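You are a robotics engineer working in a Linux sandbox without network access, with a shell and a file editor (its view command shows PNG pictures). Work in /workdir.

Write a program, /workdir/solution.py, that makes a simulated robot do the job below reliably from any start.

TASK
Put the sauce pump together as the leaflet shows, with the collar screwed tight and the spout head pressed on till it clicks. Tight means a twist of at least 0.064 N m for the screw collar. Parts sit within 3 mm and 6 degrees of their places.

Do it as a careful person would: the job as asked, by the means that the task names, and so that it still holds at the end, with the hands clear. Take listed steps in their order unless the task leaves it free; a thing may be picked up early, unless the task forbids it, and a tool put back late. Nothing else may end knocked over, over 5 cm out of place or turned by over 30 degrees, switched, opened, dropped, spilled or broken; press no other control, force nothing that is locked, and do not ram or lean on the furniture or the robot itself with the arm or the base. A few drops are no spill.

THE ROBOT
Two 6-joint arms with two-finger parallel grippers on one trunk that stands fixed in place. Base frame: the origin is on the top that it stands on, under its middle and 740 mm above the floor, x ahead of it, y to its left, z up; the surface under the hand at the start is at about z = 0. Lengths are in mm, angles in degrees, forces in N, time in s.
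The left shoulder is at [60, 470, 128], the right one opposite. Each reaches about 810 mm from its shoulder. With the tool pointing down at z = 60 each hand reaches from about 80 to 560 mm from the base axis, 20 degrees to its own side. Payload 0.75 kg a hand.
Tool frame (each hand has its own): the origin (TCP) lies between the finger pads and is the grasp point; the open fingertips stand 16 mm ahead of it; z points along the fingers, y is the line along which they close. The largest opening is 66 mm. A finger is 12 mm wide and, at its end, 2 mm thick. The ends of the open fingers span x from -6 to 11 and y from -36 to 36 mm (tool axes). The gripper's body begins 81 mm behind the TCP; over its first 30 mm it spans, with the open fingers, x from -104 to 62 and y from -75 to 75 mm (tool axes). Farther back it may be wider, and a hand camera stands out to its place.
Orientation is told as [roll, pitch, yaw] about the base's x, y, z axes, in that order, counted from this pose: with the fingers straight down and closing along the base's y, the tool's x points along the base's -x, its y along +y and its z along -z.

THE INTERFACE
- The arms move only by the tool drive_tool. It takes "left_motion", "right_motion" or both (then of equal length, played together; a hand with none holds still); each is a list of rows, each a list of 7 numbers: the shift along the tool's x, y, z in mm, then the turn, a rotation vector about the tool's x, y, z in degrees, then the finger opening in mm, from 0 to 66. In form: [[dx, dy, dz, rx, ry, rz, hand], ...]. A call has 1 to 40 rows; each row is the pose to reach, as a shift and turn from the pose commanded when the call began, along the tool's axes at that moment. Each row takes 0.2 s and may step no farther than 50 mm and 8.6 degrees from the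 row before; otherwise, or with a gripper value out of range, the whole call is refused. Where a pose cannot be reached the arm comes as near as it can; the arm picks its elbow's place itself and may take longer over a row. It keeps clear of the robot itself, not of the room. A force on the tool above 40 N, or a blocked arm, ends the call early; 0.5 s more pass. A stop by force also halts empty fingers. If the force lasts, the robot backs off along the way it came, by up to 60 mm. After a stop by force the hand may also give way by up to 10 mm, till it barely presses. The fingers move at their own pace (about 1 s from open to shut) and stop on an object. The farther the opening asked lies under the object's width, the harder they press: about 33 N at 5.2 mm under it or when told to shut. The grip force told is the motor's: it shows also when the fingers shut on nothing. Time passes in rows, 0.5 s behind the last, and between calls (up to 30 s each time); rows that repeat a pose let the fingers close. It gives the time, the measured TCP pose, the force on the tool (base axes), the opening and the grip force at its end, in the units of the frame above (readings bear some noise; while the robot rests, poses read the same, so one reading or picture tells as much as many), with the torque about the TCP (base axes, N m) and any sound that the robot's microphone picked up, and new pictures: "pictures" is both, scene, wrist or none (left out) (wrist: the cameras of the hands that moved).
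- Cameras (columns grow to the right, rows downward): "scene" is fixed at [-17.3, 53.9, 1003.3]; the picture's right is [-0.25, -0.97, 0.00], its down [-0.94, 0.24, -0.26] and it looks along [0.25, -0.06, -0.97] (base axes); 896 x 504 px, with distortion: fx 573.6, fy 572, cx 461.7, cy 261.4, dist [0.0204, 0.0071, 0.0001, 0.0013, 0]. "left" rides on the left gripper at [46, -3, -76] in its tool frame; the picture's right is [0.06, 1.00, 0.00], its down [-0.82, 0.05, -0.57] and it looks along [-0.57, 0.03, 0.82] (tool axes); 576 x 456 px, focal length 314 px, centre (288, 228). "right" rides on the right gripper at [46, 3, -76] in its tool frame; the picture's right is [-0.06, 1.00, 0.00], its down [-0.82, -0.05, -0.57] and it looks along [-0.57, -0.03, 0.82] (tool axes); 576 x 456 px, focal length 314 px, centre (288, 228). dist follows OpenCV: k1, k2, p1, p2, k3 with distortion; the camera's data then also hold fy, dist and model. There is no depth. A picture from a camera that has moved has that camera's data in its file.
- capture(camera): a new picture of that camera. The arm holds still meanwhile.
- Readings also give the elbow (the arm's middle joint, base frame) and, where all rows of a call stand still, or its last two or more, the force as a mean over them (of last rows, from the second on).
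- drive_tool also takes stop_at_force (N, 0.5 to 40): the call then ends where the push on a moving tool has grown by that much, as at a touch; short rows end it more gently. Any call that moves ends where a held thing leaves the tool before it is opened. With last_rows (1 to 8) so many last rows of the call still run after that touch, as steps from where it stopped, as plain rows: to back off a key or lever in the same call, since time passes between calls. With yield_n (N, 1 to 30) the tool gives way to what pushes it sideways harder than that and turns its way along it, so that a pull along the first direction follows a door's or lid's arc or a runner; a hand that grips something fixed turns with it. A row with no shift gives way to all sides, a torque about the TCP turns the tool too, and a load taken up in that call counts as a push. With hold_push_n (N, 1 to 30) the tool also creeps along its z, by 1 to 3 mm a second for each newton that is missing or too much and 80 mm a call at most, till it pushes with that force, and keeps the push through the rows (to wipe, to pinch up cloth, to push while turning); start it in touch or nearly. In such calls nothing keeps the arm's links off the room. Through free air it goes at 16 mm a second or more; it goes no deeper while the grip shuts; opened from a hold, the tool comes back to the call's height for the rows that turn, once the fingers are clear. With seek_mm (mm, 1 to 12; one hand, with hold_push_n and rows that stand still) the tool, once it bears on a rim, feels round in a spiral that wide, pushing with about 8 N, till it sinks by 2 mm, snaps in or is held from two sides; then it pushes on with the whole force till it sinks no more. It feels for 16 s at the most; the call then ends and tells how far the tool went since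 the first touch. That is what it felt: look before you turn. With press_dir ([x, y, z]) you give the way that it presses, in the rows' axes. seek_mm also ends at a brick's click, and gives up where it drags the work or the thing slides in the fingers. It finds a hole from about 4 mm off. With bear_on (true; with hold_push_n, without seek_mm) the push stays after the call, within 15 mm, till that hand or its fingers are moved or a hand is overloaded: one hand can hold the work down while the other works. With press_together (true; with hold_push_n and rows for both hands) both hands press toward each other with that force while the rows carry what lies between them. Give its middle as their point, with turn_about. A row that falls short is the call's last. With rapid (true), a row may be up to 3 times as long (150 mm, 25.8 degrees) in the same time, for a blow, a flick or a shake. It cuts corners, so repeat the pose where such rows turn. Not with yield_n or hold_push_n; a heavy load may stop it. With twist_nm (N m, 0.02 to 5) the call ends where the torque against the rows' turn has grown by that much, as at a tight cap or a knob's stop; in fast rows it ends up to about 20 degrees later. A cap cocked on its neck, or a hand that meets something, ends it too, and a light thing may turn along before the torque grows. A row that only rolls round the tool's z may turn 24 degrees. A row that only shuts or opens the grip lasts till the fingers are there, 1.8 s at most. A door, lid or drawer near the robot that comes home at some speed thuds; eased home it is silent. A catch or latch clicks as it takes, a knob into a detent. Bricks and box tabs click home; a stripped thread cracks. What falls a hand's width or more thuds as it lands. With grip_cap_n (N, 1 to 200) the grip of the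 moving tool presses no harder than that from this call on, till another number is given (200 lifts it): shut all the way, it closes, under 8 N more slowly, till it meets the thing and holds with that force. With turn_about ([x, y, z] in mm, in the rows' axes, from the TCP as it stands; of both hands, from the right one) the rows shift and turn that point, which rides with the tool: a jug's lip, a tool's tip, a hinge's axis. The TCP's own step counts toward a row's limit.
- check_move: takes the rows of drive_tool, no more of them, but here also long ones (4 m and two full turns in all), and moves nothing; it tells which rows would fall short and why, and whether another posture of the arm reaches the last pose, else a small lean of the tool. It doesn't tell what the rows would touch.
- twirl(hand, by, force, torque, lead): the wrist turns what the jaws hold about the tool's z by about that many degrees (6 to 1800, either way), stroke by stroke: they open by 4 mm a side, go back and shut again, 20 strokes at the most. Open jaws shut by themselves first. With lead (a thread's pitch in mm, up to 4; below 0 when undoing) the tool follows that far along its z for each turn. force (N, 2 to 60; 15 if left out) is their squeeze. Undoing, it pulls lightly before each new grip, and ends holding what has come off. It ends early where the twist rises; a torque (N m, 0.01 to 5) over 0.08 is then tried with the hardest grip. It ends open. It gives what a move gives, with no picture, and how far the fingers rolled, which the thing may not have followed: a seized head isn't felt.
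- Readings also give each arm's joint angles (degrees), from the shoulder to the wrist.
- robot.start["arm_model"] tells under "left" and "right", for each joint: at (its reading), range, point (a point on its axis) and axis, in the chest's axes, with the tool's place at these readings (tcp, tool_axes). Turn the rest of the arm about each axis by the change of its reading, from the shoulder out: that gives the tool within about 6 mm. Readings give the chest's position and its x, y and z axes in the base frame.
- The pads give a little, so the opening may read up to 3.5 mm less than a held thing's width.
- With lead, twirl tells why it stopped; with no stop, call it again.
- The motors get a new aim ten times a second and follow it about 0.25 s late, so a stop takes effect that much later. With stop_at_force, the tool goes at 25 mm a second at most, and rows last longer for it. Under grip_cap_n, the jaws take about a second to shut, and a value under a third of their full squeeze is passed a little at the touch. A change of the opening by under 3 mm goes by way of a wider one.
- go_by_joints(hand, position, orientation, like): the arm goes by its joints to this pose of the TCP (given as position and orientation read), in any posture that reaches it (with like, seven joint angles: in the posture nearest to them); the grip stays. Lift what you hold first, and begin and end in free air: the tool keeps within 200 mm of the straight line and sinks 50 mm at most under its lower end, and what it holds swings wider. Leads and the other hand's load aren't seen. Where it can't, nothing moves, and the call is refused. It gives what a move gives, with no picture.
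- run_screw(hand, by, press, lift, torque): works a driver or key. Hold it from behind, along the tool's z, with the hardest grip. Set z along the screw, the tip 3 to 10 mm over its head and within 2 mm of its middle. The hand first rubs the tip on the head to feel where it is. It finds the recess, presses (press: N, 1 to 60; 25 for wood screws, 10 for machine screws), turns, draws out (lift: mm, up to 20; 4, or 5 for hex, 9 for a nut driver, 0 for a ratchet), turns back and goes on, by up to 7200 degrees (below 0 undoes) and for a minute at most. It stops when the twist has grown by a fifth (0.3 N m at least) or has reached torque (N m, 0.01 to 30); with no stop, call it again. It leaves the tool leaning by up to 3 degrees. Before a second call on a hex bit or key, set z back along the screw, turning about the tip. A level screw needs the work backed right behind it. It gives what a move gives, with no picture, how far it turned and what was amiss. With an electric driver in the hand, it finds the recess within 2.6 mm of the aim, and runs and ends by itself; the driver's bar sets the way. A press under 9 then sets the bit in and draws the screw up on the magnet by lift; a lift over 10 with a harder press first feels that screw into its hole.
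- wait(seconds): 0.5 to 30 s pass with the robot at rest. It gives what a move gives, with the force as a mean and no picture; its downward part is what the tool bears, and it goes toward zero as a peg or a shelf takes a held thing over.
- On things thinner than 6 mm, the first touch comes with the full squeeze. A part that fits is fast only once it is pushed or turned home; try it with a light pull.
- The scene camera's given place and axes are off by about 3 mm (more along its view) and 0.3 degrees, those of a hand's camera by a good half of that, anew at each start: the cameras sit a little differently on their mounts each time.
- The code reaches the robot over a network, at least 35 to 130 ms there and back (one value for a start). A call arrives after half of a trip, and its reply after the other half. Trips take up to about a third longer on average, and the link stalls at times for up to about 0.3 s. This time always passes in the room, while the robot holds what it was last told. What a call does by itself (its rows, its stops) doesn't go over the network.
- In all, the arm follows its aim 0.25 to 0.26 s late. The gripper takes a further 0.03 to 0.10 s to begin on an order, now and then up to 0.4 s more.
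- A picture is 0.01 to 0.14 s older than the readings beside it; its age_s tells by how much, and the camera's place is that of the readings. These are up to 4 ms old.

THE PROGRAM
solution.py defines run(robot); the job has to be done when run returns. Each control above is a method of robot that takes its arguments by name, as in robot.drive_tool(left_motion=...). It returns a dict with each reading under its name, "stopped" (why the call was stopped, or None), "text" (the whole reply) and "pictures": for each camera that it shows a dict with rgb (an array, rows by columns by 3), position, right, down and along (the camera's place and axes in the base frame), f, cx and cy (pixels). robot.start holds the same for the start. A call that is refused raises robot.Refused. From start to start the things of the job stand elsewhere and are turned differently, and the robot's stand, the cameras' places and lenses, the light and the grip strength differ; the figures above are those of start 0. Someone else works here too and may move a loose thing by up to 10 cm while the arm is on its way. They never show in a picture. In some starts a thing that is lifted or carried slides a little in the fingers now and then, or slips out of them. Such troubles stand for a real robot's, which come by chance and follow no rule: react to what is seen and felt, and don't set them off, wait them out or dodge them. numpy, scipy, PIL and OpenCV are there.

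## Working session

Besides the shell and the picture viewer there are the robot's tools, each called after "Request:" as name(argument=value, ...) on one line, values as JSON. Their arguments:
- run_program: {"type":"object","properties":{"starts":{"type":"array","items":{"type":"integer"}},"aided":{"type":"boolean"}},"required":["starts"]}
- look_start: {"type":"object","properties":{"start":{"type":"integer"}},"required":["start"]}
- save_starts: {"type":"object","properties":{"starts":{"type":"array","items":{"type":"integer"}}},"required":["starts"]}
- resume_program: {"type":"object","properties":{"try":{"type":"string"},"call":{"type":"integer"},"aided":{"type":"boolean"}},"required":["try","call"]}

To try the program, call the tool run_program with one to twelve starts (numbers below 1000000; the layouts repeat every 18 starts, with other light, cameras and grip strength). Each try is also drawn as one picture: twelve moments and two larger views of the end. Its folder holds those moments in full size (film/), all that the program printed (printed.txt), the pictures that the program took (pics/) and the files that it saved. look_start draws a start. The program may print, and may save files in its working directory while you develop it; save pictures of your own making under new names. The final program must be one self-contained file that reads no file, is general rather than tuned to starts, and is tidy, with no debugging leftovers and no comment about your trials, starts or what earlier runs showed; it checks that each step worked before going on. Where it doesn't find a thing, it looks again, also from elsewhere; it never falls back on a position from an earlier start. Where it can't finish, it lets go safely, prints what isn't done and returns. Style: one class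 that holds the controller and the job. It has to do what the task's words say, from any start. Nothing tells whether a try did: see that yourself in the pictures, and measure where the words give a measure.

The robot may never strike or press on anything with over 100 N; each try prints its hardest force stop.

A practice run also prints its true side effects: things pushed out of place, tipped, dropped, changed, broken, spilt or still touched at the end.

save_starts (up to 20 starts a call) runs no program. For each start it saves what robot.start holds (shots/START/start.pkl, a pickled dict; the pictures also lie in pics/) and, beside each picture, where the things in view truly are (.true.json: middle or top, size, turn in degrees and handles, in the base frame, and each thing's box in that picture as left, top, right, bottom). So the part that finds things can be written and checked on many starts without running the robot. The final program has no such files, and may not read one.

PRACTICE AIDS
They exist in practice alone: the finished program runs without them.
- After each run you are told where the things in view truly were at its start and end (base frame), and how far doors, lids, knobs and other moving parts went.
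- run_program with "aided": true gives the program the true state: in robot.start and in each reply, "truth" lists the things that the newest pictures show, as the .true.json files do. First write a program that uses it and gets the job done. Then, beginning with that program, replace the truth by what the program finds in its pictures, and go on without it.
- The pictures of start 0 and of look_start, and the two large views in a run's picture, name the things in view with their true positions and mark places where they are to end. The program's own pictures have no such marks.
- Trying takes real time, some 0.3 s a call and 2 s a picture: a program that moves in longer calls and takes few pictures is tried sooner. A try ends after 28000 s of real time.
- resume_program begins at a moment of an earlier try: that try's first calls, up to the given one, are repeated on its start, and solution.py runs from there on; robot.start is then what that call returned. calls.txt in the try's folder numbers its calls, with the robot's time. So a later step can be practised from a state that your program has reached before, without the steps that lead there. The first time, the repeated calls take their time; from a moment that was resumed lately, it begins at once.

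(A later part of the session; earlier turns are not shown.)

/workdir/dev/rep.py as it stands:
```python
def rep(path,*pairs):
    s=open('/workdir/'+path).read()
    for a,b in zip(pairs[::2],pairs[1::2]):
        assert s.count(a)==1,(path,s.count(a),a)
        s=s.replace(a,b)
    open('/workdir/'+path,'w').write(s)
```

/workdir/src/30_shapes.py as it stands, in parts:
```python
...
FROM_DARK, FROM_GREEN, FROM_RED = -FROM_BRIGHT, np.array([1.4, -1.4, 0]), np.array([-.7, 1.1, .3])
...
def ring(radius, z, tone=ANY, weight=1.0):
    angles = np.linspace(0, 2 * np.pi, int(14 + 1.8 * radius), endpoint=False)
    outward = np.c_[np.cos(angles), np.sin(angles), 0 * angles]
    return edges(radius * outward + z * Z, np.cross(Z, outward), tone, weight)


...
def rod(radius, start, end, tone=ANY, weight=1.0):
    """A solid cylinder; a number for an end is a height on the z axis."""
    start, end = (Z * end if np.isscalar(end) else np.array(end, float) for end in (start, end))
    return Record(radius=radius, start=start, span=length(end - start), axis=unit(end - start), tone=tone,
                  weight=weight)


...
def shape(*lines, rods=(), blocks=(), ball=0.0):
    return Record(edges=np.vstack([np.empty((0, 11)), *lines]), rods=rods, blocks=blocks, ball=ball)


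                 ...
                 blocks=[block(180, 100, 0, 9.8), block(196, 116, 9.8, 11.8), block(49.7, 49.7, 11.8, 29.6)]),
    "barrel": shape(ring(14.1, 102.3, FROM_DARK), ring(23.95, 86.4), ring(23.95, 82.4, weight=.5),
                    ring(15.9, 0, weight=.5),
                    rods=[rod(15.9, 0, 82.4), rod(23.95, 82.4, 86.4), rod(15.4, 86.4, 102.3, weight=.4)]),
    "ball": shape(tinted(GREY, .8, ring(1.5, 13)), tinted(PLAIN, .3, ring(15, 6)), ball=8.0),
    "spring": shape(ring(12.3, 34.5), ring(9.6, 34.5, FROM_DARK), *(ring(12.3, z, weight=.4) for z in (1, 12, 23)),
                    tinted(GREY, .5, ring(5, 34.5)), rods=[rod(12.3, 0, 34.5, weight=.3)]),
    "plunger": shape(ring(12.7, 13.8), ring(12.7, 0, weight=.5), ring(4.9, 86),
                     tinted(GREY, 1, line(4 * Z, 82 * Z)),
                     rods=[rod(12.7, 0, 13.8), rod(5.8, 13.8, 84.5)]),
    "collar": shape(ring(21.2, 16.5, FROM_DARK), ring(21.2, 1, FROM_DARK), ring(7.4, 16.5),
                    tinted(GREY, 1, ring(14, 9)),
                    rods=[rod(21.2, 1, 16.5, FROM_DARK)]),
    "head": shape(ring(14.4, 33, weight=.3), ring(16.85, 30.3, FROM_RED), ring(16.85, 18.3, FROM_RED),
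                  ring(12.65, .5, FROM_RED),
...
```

View /workdir/start0/pics/000_scene.png

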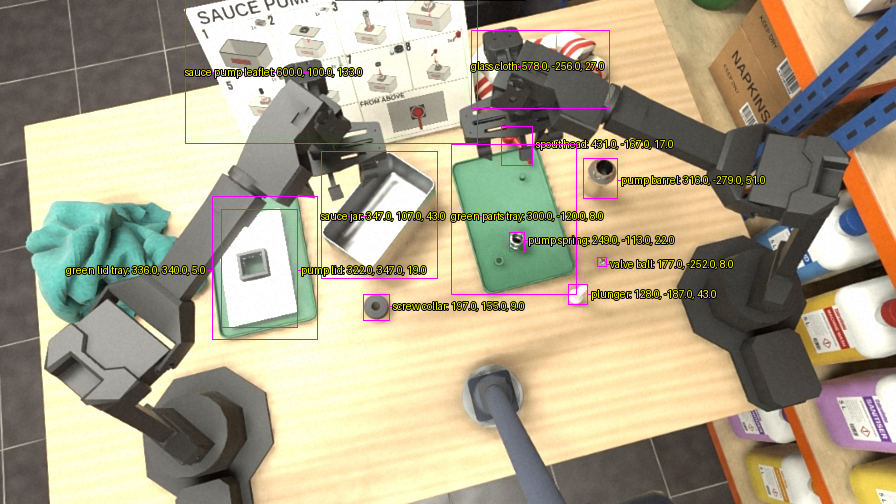

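```bash
cd /workdir; for f in dev/replay.py dev/pics.py dev/ov.py dev/calls.py dev/tr.py dev/s.sh dev/c.sh dev/rep.py dev/data.py dev/pk.py dev/pk2.py dev/bias2.py dev/bias.py dev/sp.py dev/tm.py; do echo "## $f"; cat $f; done; ls runs; ls runs/024*/ runs/024*/start3 | head -50; df -h /workdir /tmp | cat; nproc; free -g
```

```text
## dev/replay.py
import sys,pickle,os,runpy,cv2,numpy as np
f=open(f'/workdir/runs/{sys.argv[1]}/log.pkl','rb'); os.makedirs('/tmp/rp',exist_ok=True); os.chdir('/tmp/rp')
class End(BaseException): pass
def nxt():
    try: e=pickle.load(f)
    except EOFError: raise End
    for p in e['pictures'].values(): p['rgb']=cv2.imdecode(np.frombuffer(p.pop('png'),np.uint8),1)[:,:,::-1].copy()
    return e
class R:
    class Refused(Exception): pass
    start=nxt()
    def __getattr__(s,n):
        def call(**kw):
            e=nxt()
            if e['call']!=n or set(e['kw'])!=set(kw) or kw.get('pictures')!=e['kw'].get('pictures'): print('DIVERGED at',e['n']); raise End
            return e
        return call
try: runpy.run_path('/workdir/solution.py')['run'](R())
except End: print('end of log')
## dev/pics.py
import sys
exec(open('/workdir/dev/lib.py').read())
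# pics.py RUN a b step scale cols crop names
L=loadlog(sys.argv[1],False); a,b,st=map(int,sys.argv[2:5]); sc=float(sys.argv[5]); cols=int(sys.argv[6]); crop=[int(x) for x in sys.argv[7].split(',')]; names=sys.argv[8].split(',') if len(sys.argv)>8 else []
ims=[]
for e in [e for e in L[a:b+1] if e['pictures']][::st]:
    c,p=list(e['pictures'].items())[0]; im=cv2.imdecode(np.frombuffer(p['png'],np.uint8),1)[:,:,::-1]
    if c!='scene': im=im[crop[1]:crop[3],crop[0]:crop[2]][::-1,::-1]
    ims.append(label(cv2.resize(im,None,fx=sc,fy=sc,interpolation=cv2.INTER_AREA if sc<1 else cv2.INTER_CUBIC),e['n']))
    if names: print(e['n'],*[f"{TN[t['name']]} {t['centre']} z{t['foot_top_z']} y{t['yaw']} t{t['tilt']}".replace('.0','') for t in e.get('truth',[]) if TN.get(t['name']) in names])
mont(ims,cols)
## dev/ov.py
import sys,glob,cv2,numpy as np
exec(open('/workdir/dev/lib.py').read())
run=sys.argv[1]; sel=sys.argv[2].split(','); sc=float(sys.argv[3]); cols=int(sys.argv[4]); crop=[int(x) for x in sys.argv[5].split(',')] if len(sys.argv)>5 else None
ims=[]
for f in sorted(glob.glob(f'/workdir/runs/{run}/ov/*.jpg')):
    n=f.split('/')[-1][:-4]
    if any((int(n[:4])==int(s) if s.isdigit() else s in n) for s in sel):
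        im=cv2.imread(f)[:,:,::-1]
        if crop: im=im[2*crop[1]:2*crop[3],2*crop[0]:2*crop[2]]
        ims.append(label(cv2.resize(im[::-1,::-1],None,fx=sc/2,fy=sc/2,interpolation=cv2.INTER_AREA),(f.split('/')[-3][4:]+' ' if '*' in run else '')+n))
mont(ims,cols)
## dev/calls.py
import sys
exec(open('/workdir/dev/lib.py').read())
L=loadlog(sys.argv[1],False); a,b=int(sys.argv[2]),int(sys.argv[3])
for e in L[a:b+1]:
    if e['call']=='capture': continue
    h='left' if 'left_motion' in e['kw'] or e['kw'].get('hand')=='left' else 'right'
    m=e['kw'].get(h+'_motion')
    print(e['n'],h[0],len(m) if m else e['call'],np.array(m[-1]).round(1) if m else '',e[h+'_position'],np.array(e[h+'_joint angles'])[[0,1,3,4,5,6]],e[h+'_ft_force'],e[h+'_finger_gap'],e.get('heard') or '',e.get('stopped') or '')
## dev/tr.py
import sys
exec(open('/workdir/dev/lib.py').read())
L=loadlog(sys.argv[1],False); a,b=int(sys.argv[2]),int(sys.argv[3]); names=sys.argv[4].split(',')
for e in L[a:b+1]:
    if e.get('truth') and e['pictures']:
        T={TN.get(t['name']):t for t in e['truth']}; c=list(e['pictures'])[0]
        print(e['n'],c[0],e.get(c+'_finger_gap'),*[f"{n[:3]} {T[n]['centre']} z{T[n]['foot_top_z']} y{T[n]['yaw']} t{T[n]['tilt']}".replace('.0','').replace(', ',' ') for n in names if n in T])
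## dev/s.sh
#!/bin/bash
# s.sh RUNGLOB [pattern] [width]
for d in /workdir/runs/$1; do echo "== $(basename $d)"; grep -E "${2:-PRINT|TOUCH|DONE|Trace|Error|screw_on|>>|turn_in}" $d/dev.txt | bash /workdir/dev/c.sh ${3:-150}; done
## dev/c.sh
sed -E 's/ doubt \[[^]]*\]//; s/ +/ /g; s/\[ /[/g; s/\.0([],])/\1/g' | cut -c1-${1:-230}
## dev/rep.py
def rep(path,*pairs):
    s=open('/workdir/'+path).read()
    for a,b in zip(pairs[::2],pairs[1::2]):
        assert s.count(a)==1,(path,s.count(a),a)
        s=s.replace(a,b)
    open('/workdir/'+path,'w').write(s)
## dev/data.py
exec(open('/workdir/dev/lib.py').read())
for _f in sorted(glob.glob('/workdir/src/5*.py')): exec(compile(open(_f).read()+''.join(open(g).read() for g in sorted(glob.glob('/workdir/src/[6-8]*.py'))),'job','exec'))
def survey_data(run):
    d,t=pickle.load(open(glob.glob(f'/workdir/runs/{run}/ck_cal.pkl')[0],'rb'))
    n=[int(l.split()[0]) for l in open(glob.glob(f'/workdir/runs/{run}/dev.txt')[0]) if 'CHECKPOINT cal' in l][0]
    f=open(glob.glob(f'/workdir/runs/{run}/log.pkl')[0],'rb'); V=[]; last=None
    for k in range(n+1):
        e=pickle.load(f)
        if 'left_position' in e: last=e
        for c,p in e['pictures'].items():
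            if k==0: continue
            p['rgb']=cv2.imdecode(np.frombuffer(p['png'],np.uint8),1)[:,:,::-1].copy(); V.append(view_of({**last,'pictures':e['pictures']},c,d['errors']))
    for b in d['things'].values(): b.shape=SHAPES[b.name]; b.lost=False
    return Record(views=V,errors=d['errors'],things=d['things'],truth=t,run=run)
RUNS=['010_start0','012_start1','020_start2','020_start3','012_start4','020_start5','020_start6','012_start7','020_start8','020_start9','012_start16']
## dev/pk.py
# collects the views down the barrel
exec(open('/workdir/dev/data.py').read())
out=[]
for run in sorted(os.path.basename(d) for d in glob.glob('/workdir/runs/'+sys.argv[1])):
    fs=sorted(glob.glob(f'/workdir/runs/{run}/ov/*peek*'))
    if not fs: continue
    L=loadlog(run,False); lines=open(f'/workdir/runs/{run}/dev.txt').read().split('\n')
    d,t=pickle.load(open(f'/workdir/runs/{run}/ck_barrel.pkl','rb'))
    for f in fs:
        n=int(os.path.basename(f)[:4]); e=L[n]; c=list(e['pictures'])[0]; p=e['pictures'][c]; p['rgb']=cv2.imdecode(np.frombuffer(p['png'],np.uint8),1)[:,:,::-1].copy()
        v=view_of(e,c,d['errors']); l=[l for l in lines if l.startswith(f'{n} ') and 'sight_pump barrel' in l]
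        if not l: continue
        at=np.array(l[0].split(' at [')[1].split(']')[0].split(),float); T={TN.get(t['name']):t for t in e.get('truth') or []}
        out.append(Record(run=run,n=n,view=v,barrel=upright(at),T=T))
old=pickle.load(open('/tmp/pk.pkl','rb')) if os.path.exists('/tmp/pk.pkl') else []
pickle.dump([o for o in old if o.run not in {x.run for x in out}]+out,open('/tmp/pk.pkl','wb'))
ims=[]
for o in out:
    c=project(o.view,carry(o.barrel,60*Z))[0].astype(int); im=cv2.warpAffine(o.view.rgb,np.array([[1.,0,50-c[0]],[0,1,50-c[1]]]),(100,100))
    ims.append(label(cv2.resize(im[::-1,::-1],None,fx=float(sys.argv[2]),fy=float(sys.argv[2]),interpolation=cv2.INTER_CUBIC),f"{o.run[9:]} {o.n} "+''.join(k[0] for k in('ball','spring') if k in o.T and o.T[k]['centre'][2]>25)))
mont(ims,int(sys.argv[3]))
## dev/pk2.py
exec(open('/workdir/dev/data.py').read())
def shades(view, pose, height, *radii):
    points = np.multiply.outer(radii, ring(8, 0)[:, :3] / 8) + height * Z
    return sample(view.rgb, project(view, carry(pose, points))[0]).mean(2)
for o in pickle.load(open('/tmp/pk.pkl','rb')):
    f=lambda *a: shades(o.view,o.barrel,*a)
    print(o.run[4:],o.n,''.join(k[0] for k in('ball','spring') if k in o.T and o.T[k]['centre'][2]>25).ljust(2),'wall %.0f flange %.0f glint %.0f ring %.0f core %.0f'%(np.median(f(100,12)),np.median(f(86.4,20)),np.percentile(f(16,1,2,3,4,5),92),np.median(f(63,9,10,11,12,13).max(0)),np.median(f(63,5,6,7))))
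## dev/bias2.py
exec(open('/workdir/dev/bias.py').read().split("if __name__")[0])
j=PumpJob.__new__(PumpJob); j.things={}; j.fixtures={}; import collections
for name in sys.argv[1].split(','):
  R=collections.defaultdict(list); zs=[]; ms=[]
  for o in S:
    if o.name!=name or o.run=='023_start10': continue
    j.errors=o.err; v=vw(o); b=body_of(o.name,o.pose); j.refine([v],[b],(.1,.1,3,3,3,.05)); ms.append(b.match)
    rows,pl,nr=seen_edges(v,b); rows=rows[in_sight(v,pl)&(rows[:,9]>0)&(rows[:,10]==0)]
    p=edge_profiles(v,b,(),4); g,w=pull(p,np.zeros(len(rows)),1.0); g,w=(lambda a,b:(g+a,b))(*pull(p,g,1.0))
    loc=carry(inverse(b.pose),rows[:,:3]); r=length(loc[:,:2]); vert=abs(rows[:,5])>.9
    out=np.c_[unit(loc[:,:2]),0*r]@b.pose[:3,:3].T; per=(p.slopes[:,3:]*out).sum(1); perz=p.slopes[:,5]
    for k in range(len(r)): R['rod %.1f'%r[k] if vert[k] else 'ring %.1f z%.1f'%(r[k],loc[k,2])].append((g[k],w[k]/rows[k,9],per[k],perz[k]))
    b=body_of(o.name,o.pose); v=vw(o); j.refine([v],[b],(.1,.1,3,3,3,4)); zs.append(b.pose[2,3]-o.pose[2,3])
  print(name,'z bias %.2f sd %.2f match %.3f'%(np.mean(zs),np.std(zs),np.mean(ms)))
  for k,v in R.items():
    v=np.array(v)
    if len(v)>200:
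        W=v[:,1]; A=v[:,2:]; s=np.linalg.solve(A.T@(A*W[:,None])+1e-3*np.eye(2),A.T@(W*v[:,0]))
        print('  ',k,'n',len(v),'found %.2f'%W.mean(),'dr only %.2f'%((W*v[:,0]*v[:,2]).sum()/(W*v[:,2]**2).sum()),'dr,dz',s.round(2))
## dev/bias.py
exec(open('/workdir/dev/data.py').read())
if not os.path.exists('/tmp/sights.pkl'):
  out=[]
  for run in sorted(os.path.basename(d) for d in glob.glob('/workdir/runs/02[034]_*')):
    if not os.path.exists(f'/workdir/runs/{run}/ck_cal.pkl'): continue
    err=pickle.load(open(f'/workdir/runs/{run}/ck_cal.pkl','rb'))[0]['errors']; L=loadlog(run,False)
    for l in open(f'/workdir/runs/{run}/dev.txt'):
        w=l.split()
        if w[1:2]==['sight'] and float(l.split('] m')[1].split()[0])>.35:
            e=L[int(w[0])]; c=list(e['pictures'])[0]; T={TN.get(t['name']):t for t in e.get('truth') or []}
            if w[2] not in T or T[w[2]]['tilt']>2: continue
            at=np.array(l.split(' at [')[1].split(']')[0].split(),float); yaw=float(l.split(' yaw')[1].split()[0])
            out.append(Record(run=run,n=e['n'],e={k:v for k,v in e.items() if k not in('truth','text','kw')},c=c,err=err,name=w[2],pose=upright([*at[:2],round(T[w[2]]['foot_top_z'][0])],yaw)))
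  pickle.dump(out,open('/tmp/sights.pkl','wb'))
S=pickle.load(open('/tmp/sights.pkl','rb'))
def vw(o):
    p=o.e['pictures'][o.c]; p['rgb']=cv2.imdecode(np.frombuffer(p['png'],np.uint8),1)[:,:,::-1].copy(); v=view_of(o.e,o.c,o.err); del p['rgb']; return v
if __name__=='__main__':
  j=PumpJob.__new__(PumpJob); j.things={}; j.fixtures={}; import collections; R=collections.defaultdict(list)
  for o in S:
    j.errors=o.err; v=vw(o); b=body_of(o.name,o.pose); j.refine([v],[b],(.1,.1,3,3,3,4)); R[o.name,o.run+o.c[0]].append(b.pose[2,3]-o.pose[2,3])
  for n in FITS: print(n,*['%s:%.1f'%(k[1][9:],np.median(v)) for k,v in R.items() if k[0]==n],'| mean %.1f'%np.mean([np.median(v) for k,v in R.items() if k[0]==n]))
## dev/sp.py
# collects close views of the spring
exec(open('/workdir/dev/data.py').read())
out=[]
for run in sorted(os.path.basename(d) for d in glob.glob('/workdir/runs/02[034]_*')):
    if not os.path.exists(f'/workdir/runs/{run}/ck_cal.pkl'): continue
    d,t=pickle.load(open(f'/workdir/runs/{run}/ck_cal.pkl','rb')); err=d['errors']
    at={}
    for l in open(f'/workdir/runs/{run}/dev.txt'):
        w=l.split()
        if w[1:3]==['sight','spring']: at[int(w[0])]=np.array(l.split(' at [')[1].split(']')[0].split(),float)
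    for e in loadlog(run,False):
        T={TN.get(t['name']):t for t in e.get('truth') or []}
        if 'spring' in T and e['pictures'] and 'left_position' in e:
            c=list(e['pictures'])[0]
            if c=='scene': continue
            t=T['spring']; held=e[c+'_finger_gap']<25 and length(np.array(e[c+'_position'])-t['centre'])<45
            if held or e['n'] in at and length(at[e['n']][:2]-t['centre'][:2])<8 and t['tilt']<2:
                p=e['pictures'][c]; p['rgb']=cv2.imdecode(np.frombuffer(p['png'],np.uint8),1)[:,:,::-1].copy()
                v=view_of(e,c,err); out.append(Record(run=run,n=e['n'],view=v,truth=t,held=held,at=at.get(e['n']),errors=err,T=T))
pickle.dump(out,open('/tmp/sp.pkl','wb'))
print(len(out),sum(o.held for o in out))
last=None
for o in out:
    if o.held and o.truth['tilt']<7:
        s='%s rel %.0f gap %.1f tilt %d'%(o.run,wrap(o.truth['yaw']-yaw_of(o.view.tools[o.view.name]),180),o.view.gap,o.truth['tilt'])
        if s!=last: print(s,end='; ')
        last=s
## dev/tm.py
exec(open('/workdir/dev/lib.py').read())
import collections
L=loadlog(sys.argv[1],False); t=0; C=collections.defaultdict(lambda:[0,0,0])
for e in L[1:]:
    if 'time_s' not in e: continue
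    m=e['kw'].get('left_motion') or e['kw'].get('right_motion') or []
    k=e['call'] if not m else 'pic' if e['pictures'] else 'rows1' if len(m)==1 else 'rows2-3' if len(m)<4 else 'rows8-9' if len(m) in(8,9) else 'other'
    dt=e['time_s']-t; t=e['time_s']; C[k][0]+=1; C[k][1]+=dt; C[k][2]+=.2*len(m)+.5
for k,v in C.items(): print(k,np.round(v))
002_start14
003_start0
005_start0
005_start10
005_start5
006_start0
007_start0
008_start0
009_start0
010_start0
011_start0
012_start1
012_start16
012_start4
012_start7
013_start4
014_start4
015_start4
016_start4
017_start4
018_start4
019_start2
019_start5
020_start2
020_start3
020_start5
020_start6
020_start8
020_start9
021_start10
021_start14
022_start10
022_start14
023_start10
023_start14
024_start10
024_start14
024_start3
runs/024_start10/:
calls.txt
ck_ball.pkl
ck_barrel.pkl
ck_cal.pkl
ck_collar.pkl
ck_head.pkl
ck_lid.pkl
ck_plunger.pkl
ck_spring.pkl
dev.txt
film
film.png
log.pkl
ov
pics
printed.txt
solution.py

runs/024_start14/:
calls.txt
ck_ball.pkl
ck_barrel.pkl
ck_cal.pkl
ck_collar.pkl
ck_head.pkl
ck_lid.pkl
ck_plunger.pkl
ck_spring.pkl
dev.txt
film
film.png
log.pkl
ov
pics
printed.txt
solution.py

runs/024_start3/:
calls.txt
ck_ball.pkl
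ck_barrel.pkl
ck_cal.pkl
ck_collar.pkl
ck_head.pkl
ck_lid.pkl
ck_plunger.pkl
ck_spring.pkl
dev.txt
film
Filesystem      Size  Used Avail Use% Mounted on
/dev/vda        252G  3.7G   78G   5% /
/dev/vda        252G  3.7G   78G   5% /
2
               total        used        free      shared  buff/cache   available
Mem:               3           0           2           0           0           3
Swap:              0           0           0ls: cannot access 'runs/024*/start3': No such file or directory
```

```bash
cd /workdir; export OMP_NUM_THREADS=1; rm -rf old/src_d; cp -r src old/src_d; cat > /tmp/e.py <<'EOF'
exec(open('/workdir/dev/rep.py').read())
rep('src/30_shapes.py',
'''shape(ring(14.1, 102.3, FROM_DARK), ring(23.95, 86.4), ring(23.95, 82.4, weight=.5),
                    ring(15.9, 0, weight=.5),
                    rods=[rod(15.9, 0, 82.4), rod(23.95, 82.4, 86.4), rod(15.4, 86.4, 102.3, weight=.4)]),''',
'''shape(ring(14.35, 102.3, FROM_DARK), ring(24, 86.4), ring(24, 83.2, weight=.5),
                    ring(15.8, 0, weight=.5),
                    rods=[rod(16, 0, 83.2), rod(24, 83.2, 86.4), rod(15.55, 86.4, 102.3, weight=.4)]),''',
'ring(9.6, 34.5, FROM_DARK)','ring(9.75, 34.5, FROM_DARK)',
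'''shape(ring(12.7, 13.8), ring(12.7, 0, weight=.5), ring(4.9, 86),''',
'''shape(ring(12.85, 13.8), ring(12.5, 0, weight=.5), ring(4.8, 86.4),''',
'rod(5.8, 13.8, 84.5)','rod(5.95, 13.8, 84.5)',
'''shape(ring(21.2, 16.5, FROM_DARK), ring(21.2, 1, FROM_DARK), ring(7.4, 16.5),''',
'''shape(ring(21.3, 16.5, FROM_DARK), ring(21.3, 1, FROM_DARK), ring(7.5, 16.5),''',
'rod(21.2, 1, 16.5, FROM_DARK)','rod(21.3, 1, 16.5, FROM_DARK)',
'ring(14.4, 33, weight=.3), ring(16.85, 30.3, FROM_RED)','ring(14.1, 34, weight=.3), ring(17, 30.3, FROM_RED)')
EOF
python /tmp/e.py; ls /tmp/sights.pkl /tmp/pk.pkl; time python dev/bias2.py barrel,plunger,collar,head,spring
```

```text
/tmp/pk.pkl
/tmp/sights.pkl
barrel z bias 1.12 sd 0.80 match 0.579
   ring 14.4 z102.3 n 866 found 0.75 dr only 0.10 dr,dz [0.1  0.09]
   ring 14.3 z102.3 n 928 found 0.75 dr only 0.12 dr,dz [0.11 0.08]
   ring 24.0 z86.4 n 2238 found 0.73 dr only 0.07 dr,dz [0.07 0.03]
   ring 24.0 z83.2 n 1090 found 0.67 dr only -0.10 dr,dz [-0.01  0.88]
   ring 15.8 z0.0 n 385 found 0.46 dr only -0.11 dr,dz [-0.01  0.79]
   rod 15.5 n 552 found 0.60 dr only 0.22 dr,dz [  0.22 -16.72]
   ring 15.8 z-0.0 n 293 found 0.44 dr only -0.18 dr,dz [-0.2  -0.16]
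   rod 16.0 n 456 found 0.47 dr only 0.06 dr,dz [ 0.06 15.94]
plunger z bias 0.94 sd 1.03 match 0.605
   ring 12.9 z13.8 n 760 found 0.75 dr only 0.05 dr,dz [ 0.05 -0.04]
   ring 12.8 z13.8 n 831 found 0.75 dr only 0.05 dr,dz [ 0.05 -0.07]
   ring 12.5 z0.0 n 483 found 0.68 dr only -0.16 dr,dz [-0.19 -0.26]
   ring 4.8 z86.4 n 1166 found 0.64 dr only -0.05 dr,dz [-0.07  0.22]
   rod 12.7 n 530 found 0.76 dr only 0.08 dr,dz [ 0.07 31.43]
   rod 5.9 n 2968 found 0.68 dr only 0.05 dr,dz [ 0.05 -3.93]
   ring 12.5 z-0.0 n 358 found 0.68 dr only -0.15 dr,dz [-0.23 -0.64]
collar z bias 0.50 sd 0.84 match 0.578
   ring 21.3 z16.5 n 2600 found 0.70 dr only 0.00 dr,dz [0.   0.01]
   ring 21.3 z1.0 n 941 found 0.67 dr only 0.07 dr,dz [0.1  0.23]
   ring 7.5 z16.5 n 1350 found 0.72 dr only 0.05 dr,dz [0.04 0.27]
   rod 21.3 n 552 found 0.72 dr only 0.16 dr,dz [0.16 1.99]
head z bias 1.00 sd 0.90 match 0.600
   ring 14.1 z34.0 n 1170 found 0.65 dr only 0.04 dr,dz [0.03 0.1 ]
   ring 17.0 z30.3 n 1320 found 0.69 dr only 0.07 dr,dz [0.05 0.2 ]
   ring 16.8 z18.3 n 241 found 0.63 dr only 0.01 dr,dz [-0.18 -1.38]
   ring 16.9 z18.3 n 305 found 0.64 dr only 0.07 dr,dz [-0.13 -1.26]
   rod 16.8 n 240 found 0.75 dr only -0.05 dr,dz [-0.05 -2.49]
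spring z bias -0.28 sd 2.33 match 0.481
   ring 12.3 z34.5 n 1548 found 0.70 dr only -0.02 dr,dz [-0.02  0.07]
   ring 9.8 z34.5 n 680 found 0.66 dr only 0.15 dr,dz [ 0.15 -0.21]
   ring 9.7 z34.5 n 653 found 0.66 dr only 0.11 dr,dz [ 0.12 -0.12]
   ring 12.3 z1.0 n 748 found 0.64 dr only 0.02 dr,dz [0.05 0.2 ]
   ring 12.3 z12.0 n 748 found 0.63 dr only 0.06 dr,dz [0.12 0.38]
   ring 12.3 z23.0 n 748 found 0.58 dr only -0.01 dr,dz [-0.02 -0.07]
   rod 12.3 n 1118 found 0.61 dr only -0.04 dr,dz [-0.04 45.25]
real	0m14.421s
user	0m13.958s
sys	0m0.358s
```

```bash
cd /workdir; export OMP_NUM_THREADS=1; dev/s.sh '024*' 'DONE|label|PRINT|TOUCH' 170; python dev/pk2.py; cat dev/lib.py | head -70
```

```text
== 024_start10
40 label: jar yaw 97 jar:[245, 110, 43] z[0, 85] yaw97.0 tilt0
78 DONE lid:[245, 109, 92] z[77, 106] yaw-83.0 tilt0 
144 DONE barrel:[246, 109, 75] z[24, 126] yaw99.0 tilt0 
178 DONE ball:[246, 109, 36] z[25, 47] yaw-109.0 tilt20 thud
181 PRINT Setback: the spring wasn't where it had been.
242 ease spring TOUCH h-2.9 hop [0. 0.] off [-0.3 0.3] [0.8 0.2] last [-2.3 0.7] Fz 3 4 -1 0 2 2 3 8
255 ease spring TOUCH h-2.4 hop [1.3 0. ] off [0. -0.2] [0.5 0.2] last [-1.1 -0.5] Fz 2 3 2 3 2 2 2 5 9
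268 ease spring TOUCH h-2.1 hop [-1.3 -0. ] off [-0.1 0.3] [0.1 0.7] last [0.1 1.2] Fz 2 2 3 2 2 2 2 7
282 ease spring TOUCH h-2.1 hop [0.6 1.1] off [-0.2 0.5] [0.5 0.3] last [-0.7 0.3] Fz 3 2 2 2 3 2 2 3 10
295 ease spring TOUCH h-2.5 hop [-0.7 -1.1] off [-0.1 -0. ] [0.5 0.3] last [-1.1 0.3] Fz 2 3 4 2 2 2 3 3 10
308 ease spring TOUCH h-2.7 hop [-0.7 1.1] off [-0.4 -0.1] [0.4 0.1] last [-0.3 -0.1] Fz 3 3 2 2 2 0 3 2 6
321 ease spring TOUCH h-2.6 hop [0.6 -1.1] off [0.1 0.1] [0.5 0.1] last [-0. -0.] Fz 0 3 1 3 3 4 2 4 8
332 ease spring TOUCH h-2.4 hop [2.2 1.3] off [-0.1 -0.3] [0.3 0.3] last [-0.2 -0.6] Fz 2 2 2 3 4 2 2 8
342 ease spring TOUCH h-2.3 hop [-2.2 -1.3] off [-0. 0.] [0.3 0.4] last [-0.6 0.1] Fz 4 3 3 2 0 2 8
355 ease spring TOUCH h-1.6 hop [-0. 2.5] off [-0.1 0.3] [0.3 0.1] last [0.2 0.3] Fz 3 3 0 3 2 2 2 8
369 ease spring TOUCH h-2.1 hop [-0. -2.5] off [-0.2 0.2] [0.3 0.1] last [-0.5 0.1] Fz 2 -2 2 2 2 2 2 2 6
383 ease spring TOUCH h-2.9 hop [-2.2 1.2] off [-0.3 -0.2] [0.4 0.1] last [0. -0.] Fz 3 2 3 2 2 3 3 4 8
397 ease spring TOUCH h-2.8 hop [2.2 -1.2] off [-0.3 0.3] [0.5 0.1] last [-1.3 0.4] Fz 2 3 3 3 2 2 1 3 6 7
399 PRINT Setback: the spring didn't go into its place.
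440 ease spring TOUCH h-1.6 hop [0. 0.] off [0.2 -0.1] [0.4 0.2] last [0.5 -0.4] Fz 2 3 3 2 3 1 2 7
453 ease spring TOUCH h-1.5 hop [1.3 0. ] off [-0.1 0. ] [0.3 0.4] last [0. 0.8] Fz 3 3 3 2 2 3 2 4 8
482 DONE spring:[244, 109, 70] z[52, 88] yaw-67.0 tilt0 
551 DONE plunger:[245, 109, 131] z[88, 174] yaw-99.0 tilt0 
635 DONE collar:[246, 109, 122] z[113, 130] yaw-109.0 tilt0 
697 DONE head:[273, 112, 176] z[159, 193] yaw97.0 tilt1 snap
698 PRINT The pump is put together.
== 024_start14
46 label: jar yaw 85 jar:[259, 101, 43] z[0, 85] yaw85.0 tilt0
86 DONE lid:[259, 100, 92] z[77, 106] yaw-95.0 tilt0 
157 DONE barrel:[260, 99, 75] z[24, 126] yaw-8.0 tilt0 
199 DONE ball:[260, 99, 36] z[23, 50] yaw-117.0 tilt125 
275 DONE spring:[259, 101, 70] z[52, 88] yaw-31.0 tilt0 
349 DONE plunger:[261, 99, 131] z[88, 174] yaw-144.0 tilt0 
436 DONE collar:[259, 100, 122] z[113, 130] yaw-2.0 tilt0 
508 DONE head:[287, 97, 176] z[159, 194] yaw84.0 tilt1 snap
509 PRINT The pump is put together.
== 024_start3
40 label: jar yaw -103 jar:[182, 89, 43] z[0, 85] yaw-102.0 tilt0
84 DONE lid:[183, 88, 92] z[77, 106] yaw-102.0 tilt0 
159 DONE barrel:[183, 88, 75] z[24, 126] yaw164.0 tilt0 
195 ease ball TOUCH h0.9 hop [0. 0.] off [-0.7 -0.3] [1.3 0.2] last [-2. -0.1] Fz -4 -1 -2 2 2
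203 DONE ball:[183, 88, 36] z[24, 48] yaw88.0 tilt28 thud
237 ease spring TOUCH h-5.2 hop [0. 0.] off [-0.5 0.4] [0.7 0.4] last [-1.9 -0.4] Fz 2 2 3 1 2 2 2 2 3 4 6
254 ease spring TOUCH h-4.4 hop [1.3 0. ] off [-0.5 0.3] [0.5 0.2] last [-1.5 0.2] Fz 2 3 2 3 3 2 2 3 3 4 7
271 ease spring TOUCH h-4.6 hop [-1.3 -0. ] off [-0.3 -0.5] [0.7 0.5] last [-1.7 -0.9] Fz 2 3 2 2 1 2 2 1 3 4 5 6
286 ease spring TOUCH h-4.1 hop [0.7 1.1] off [0.1 0.3] [0.5 0.2] last [-0.9 0.1] Fz 4 3 3 3 2 2 3 2 6 7
300 ease spring TOUCH h-4.5 hop [-0.7 -1.1] off [-0.3 0.2] [0.5 0.4] last [-0.9 0.4] Fz 2 3 2 1 1 1 2 3 3 4 7
316 ease spring TOUCH h-4.5 hop [-0.7 1.1] off [-0.8 0.2] [1.1 0.3] last [-2.1 0.7] Fz 1 2 2 2 2 2 3 3 6
335 ease spring TOUCH h-4.8 hop [0.7 -1.1] off [-0.6 0.1] [0.7 0.2] last [-2. -0.] Fz 1 3 2 3 2 2 3 2 3 2 5 10
350 ease spring TOUCH h-4.2 hop [2.2 1.3] off [-0.4 -0.6] [0.6 0.3] last [-1. -0.7] Fz 2 2 2 3 3 2 3 2 3 6
368 ease spring TOUCH h-4.7 hop [-2.2 -1.2] off [-0.3 -0.2] [0.4 0.4] last [-1.1 0.3] Fz 3 3 3 2 2 1 3 2 2 1 7
383 ease spring TOUCH h-4.4 hop [0. 2.5] off [-0.4 -0.2] [0.5 0.5] last [-0.5 -0.5] Fz 2 3 2 2 -1 0 3 2 4 7
398 ease spring TOUCH h-4.1 hop [-0. -2.5] off [-0.8 0.1] [0.5 0.4] last [-1.6 -0.5] Fz 1 3 2 3 2 2 2 2 3 5 8
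427 DONE spring:[182, 90, 70] z[52, 88] yaw170.0 tilt0 
502 DONE plunger:[183, 90, 131] z[88, 174] yaw-17.0 tilt0 
543 PRINT Setback: the collar wasn't where it had been.
640 DONE collar:[183, 88, 122] z[113, 130] yaw-74.0 tilt0 
686 DONE head:[157, 95, 176] z[159, 193] yaw-103.0 tilt1 snap
687 PRINT The pump is put together.
start14 221 b  wall 31 flange 97 glint 96 ring 44 core 10
start14 367 bs wall 109 flange 104 glint 135 ring 132 core 106
start10 148    wall 30 flange 88 glint 31 ring 45 core 27
start10 178 b  wall 35 flange 96 glint 121 ring 43 core 8
start10 482 bs wall 43 flange 114 glint 39 ring 78 core 7
start14 162    wall 28 flange 88 glint 31 ring 42 core 24
start14 199 b  wall 36 flange 107 glint 124 ring 51 core 12
start14 275 bs wall 53 flange 97 glint 63 ring 84 core 10
start3 164    wall 35 flange 119 glint 44 ring 48 core 32
start3 203 b  wall 29 flange 133 glint 103 ring 40 core 14
start3 427 bs wall 50 flange 141 glint 43 ring 104 core 13
import glob, os, pickle, json, sys, time
for _f in sorted(glob.glob('/workdir/src/[1-4]*.py')):
    exec(compile(open(_f).read(), _f, 'exec'))
np.set_printoptions(precision=2, suppress=True, linewidth=200)
def load(run):
    L = pickle.load(open(glob.glob(f'/workdir/runs/{run}/log.pkl')[0],'rb'))
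    for e in L:
        for c,p in e.get('pictures',{}).items():
            p['rgb'] = cv2.imdecode(np.frombuffer(p['png'],np.uint8),1)[:,:,::-1].copy()
    return L
def mont(ims,cols,out='/workdir/view/a.png'):
    H=max(i.shape[0] for i in ims); W=max(i.shape[1] for i in ims)
    rows=(len(ims)+cols-1)//cols
    M=np.zeros((H*rows,W*cols,3),np.uint8)
    for k,i in enumerate(ims): M[k//cols*H:k//cols*H+i.shape[0],k%cols*W:k%cols*W+i.shape[1]]=i if i.ndim==3 else i[...,None]
    cv2.imwrite(out,M[:,:,::-1])
def dots(im,uv,col=(255,0,255),sc=1,org=(0,0),r=8):
    for u,v in uv:
        if abs(u)<3000 and abs(v)<3000: cv2.circle(im,(int(round(((u-org[0]+.5)*sc-.5)*8)),int(round(((v-org[1]+.5)*sc-.5)*8))),r,col,-1,cv2.LINE_AA,3)
    return im
def label(im,s):
    im=np.ascontiguousarray(im); cv2.putText(im,str(s),(3,13),0,.45,(0,0,0),3); cv2.putText(im,str(s),(3,13),0,.45,(255,255,0),1); return im
exec(open('/workdir/dev/shapes.py').read())
def read_of(e,h): return frame(e[h+'_position'],Rotation.from_euler('xyz',e[h+'_orientation'],degrees=True).as_matrix()@DOWN)
def view_of(e,c,errors=None):
    rd={h:read_of(e,h) for h in SIDE}; q={h:np.array(e[h+'_joint angles'])[[0,1,3,4,5,6]] for h in SIDE}
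    v=make_view(c,e['pictures'][c],rd,q,e[c+'_finger_gap'] if c!='scene' else 0)
    set_camera(v,errors or noerr()); return v
def noerr(): return dict(left=np.zeros(20),right=np.zeros(20),scene=np.zeros(6))
def show(v,bodies,others=(),sc=1,crop=None,gamma=1,flip=False,found=False):
    im=v.rgb if gamma==1 else (255*(v.rgb/255.)**gamma).astype(np.uint8)
    org=(0,0)
    if crop is not None:
        c,w=crop; c=project(v,np.array(c,float))[0] if len(c)==3 else c
        org=(int(c[0]-w/2),int(c[1]-w/2)); im=cv2.warpAffine(im,np.array([[1.,0,-org[0]],[0,1,-org[1]]]),(w,w))
    im=cv2.resize(im,None,fx=sc,fy=sc,interpolation=cv2.INTER_CUBIC if sc>1 else cv2.INTER_AREA)
    for b in bodies:
        rows,pl,n=seen_edges(v,b,others); k=(in_sight(v,pl)|(b.shape is v.fingers))&(rows[:,9]>0)
        dots(im,pl[k],(255,0,255),sc,org,7)
    return np.ascontiguousarray(im[::-1,::-1]) if flip else im
TN={'sauce jar':'jar','pump lid':'lid','pump barrel':'barrel','valve ball':'ball','pump spring':'spring','plunger':'plunger','screw collar':'collar','spout head':'head','green parts tray':'parts tray','green lid tray':'lid tray'}
def true_pose(t):
    n=TN[t['name']]; p=np.array([*t['centre'][:2],t['foot_top_z'][0]]); yaw=t['yaw']
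    if n=='head': yaw-=90; p[:2]-=27.5*np.array([np.cos(np.radians(yaw)),np.sin(np.radians(yaw))])
    return upright(p,yaw)
def true_bodies(L,spread=(.1,.1,.4,.5,.5,.2)):
    B={}
    for e in L:
        for t in e.get('truth',[]):
            n=TN.get(t['name'])
            if n and n not in B: B[n]=Record(name=n,shape=mk(n.split()[-1]),pose=true_pose(t),guess=true_pose(t),spread=np.array(spread),hand=None)
    return B
def loadlog(run,pics=True):
    f=open(glob.glob(f'/workdir/runs/{run}/log.pkl')[0],'rb'); L=[]
    while True:
        try: e=pickle.load(f)
        except EOFError: break
        if pics:
            for p in e['pictures'].values(): p['rgb']=cv2.imdecode(np.frombuffer(p['png'],np.uint8),1)[:,:,::-1].copy()
        L.append(e)
    return L
def shot_truth(s):
    T={}
    for k in (s%18,s%18+18):
        for f in glob.glob(f'/workdir/shots/{k}/pics/*.true.json'):
            j=json.load(open(f))
            for t in (j if isinstance(j,list) else j.get('things',j.get('truth'))): T.setdefault(TN.get(t['name'],t['name']),t)
    return T
```

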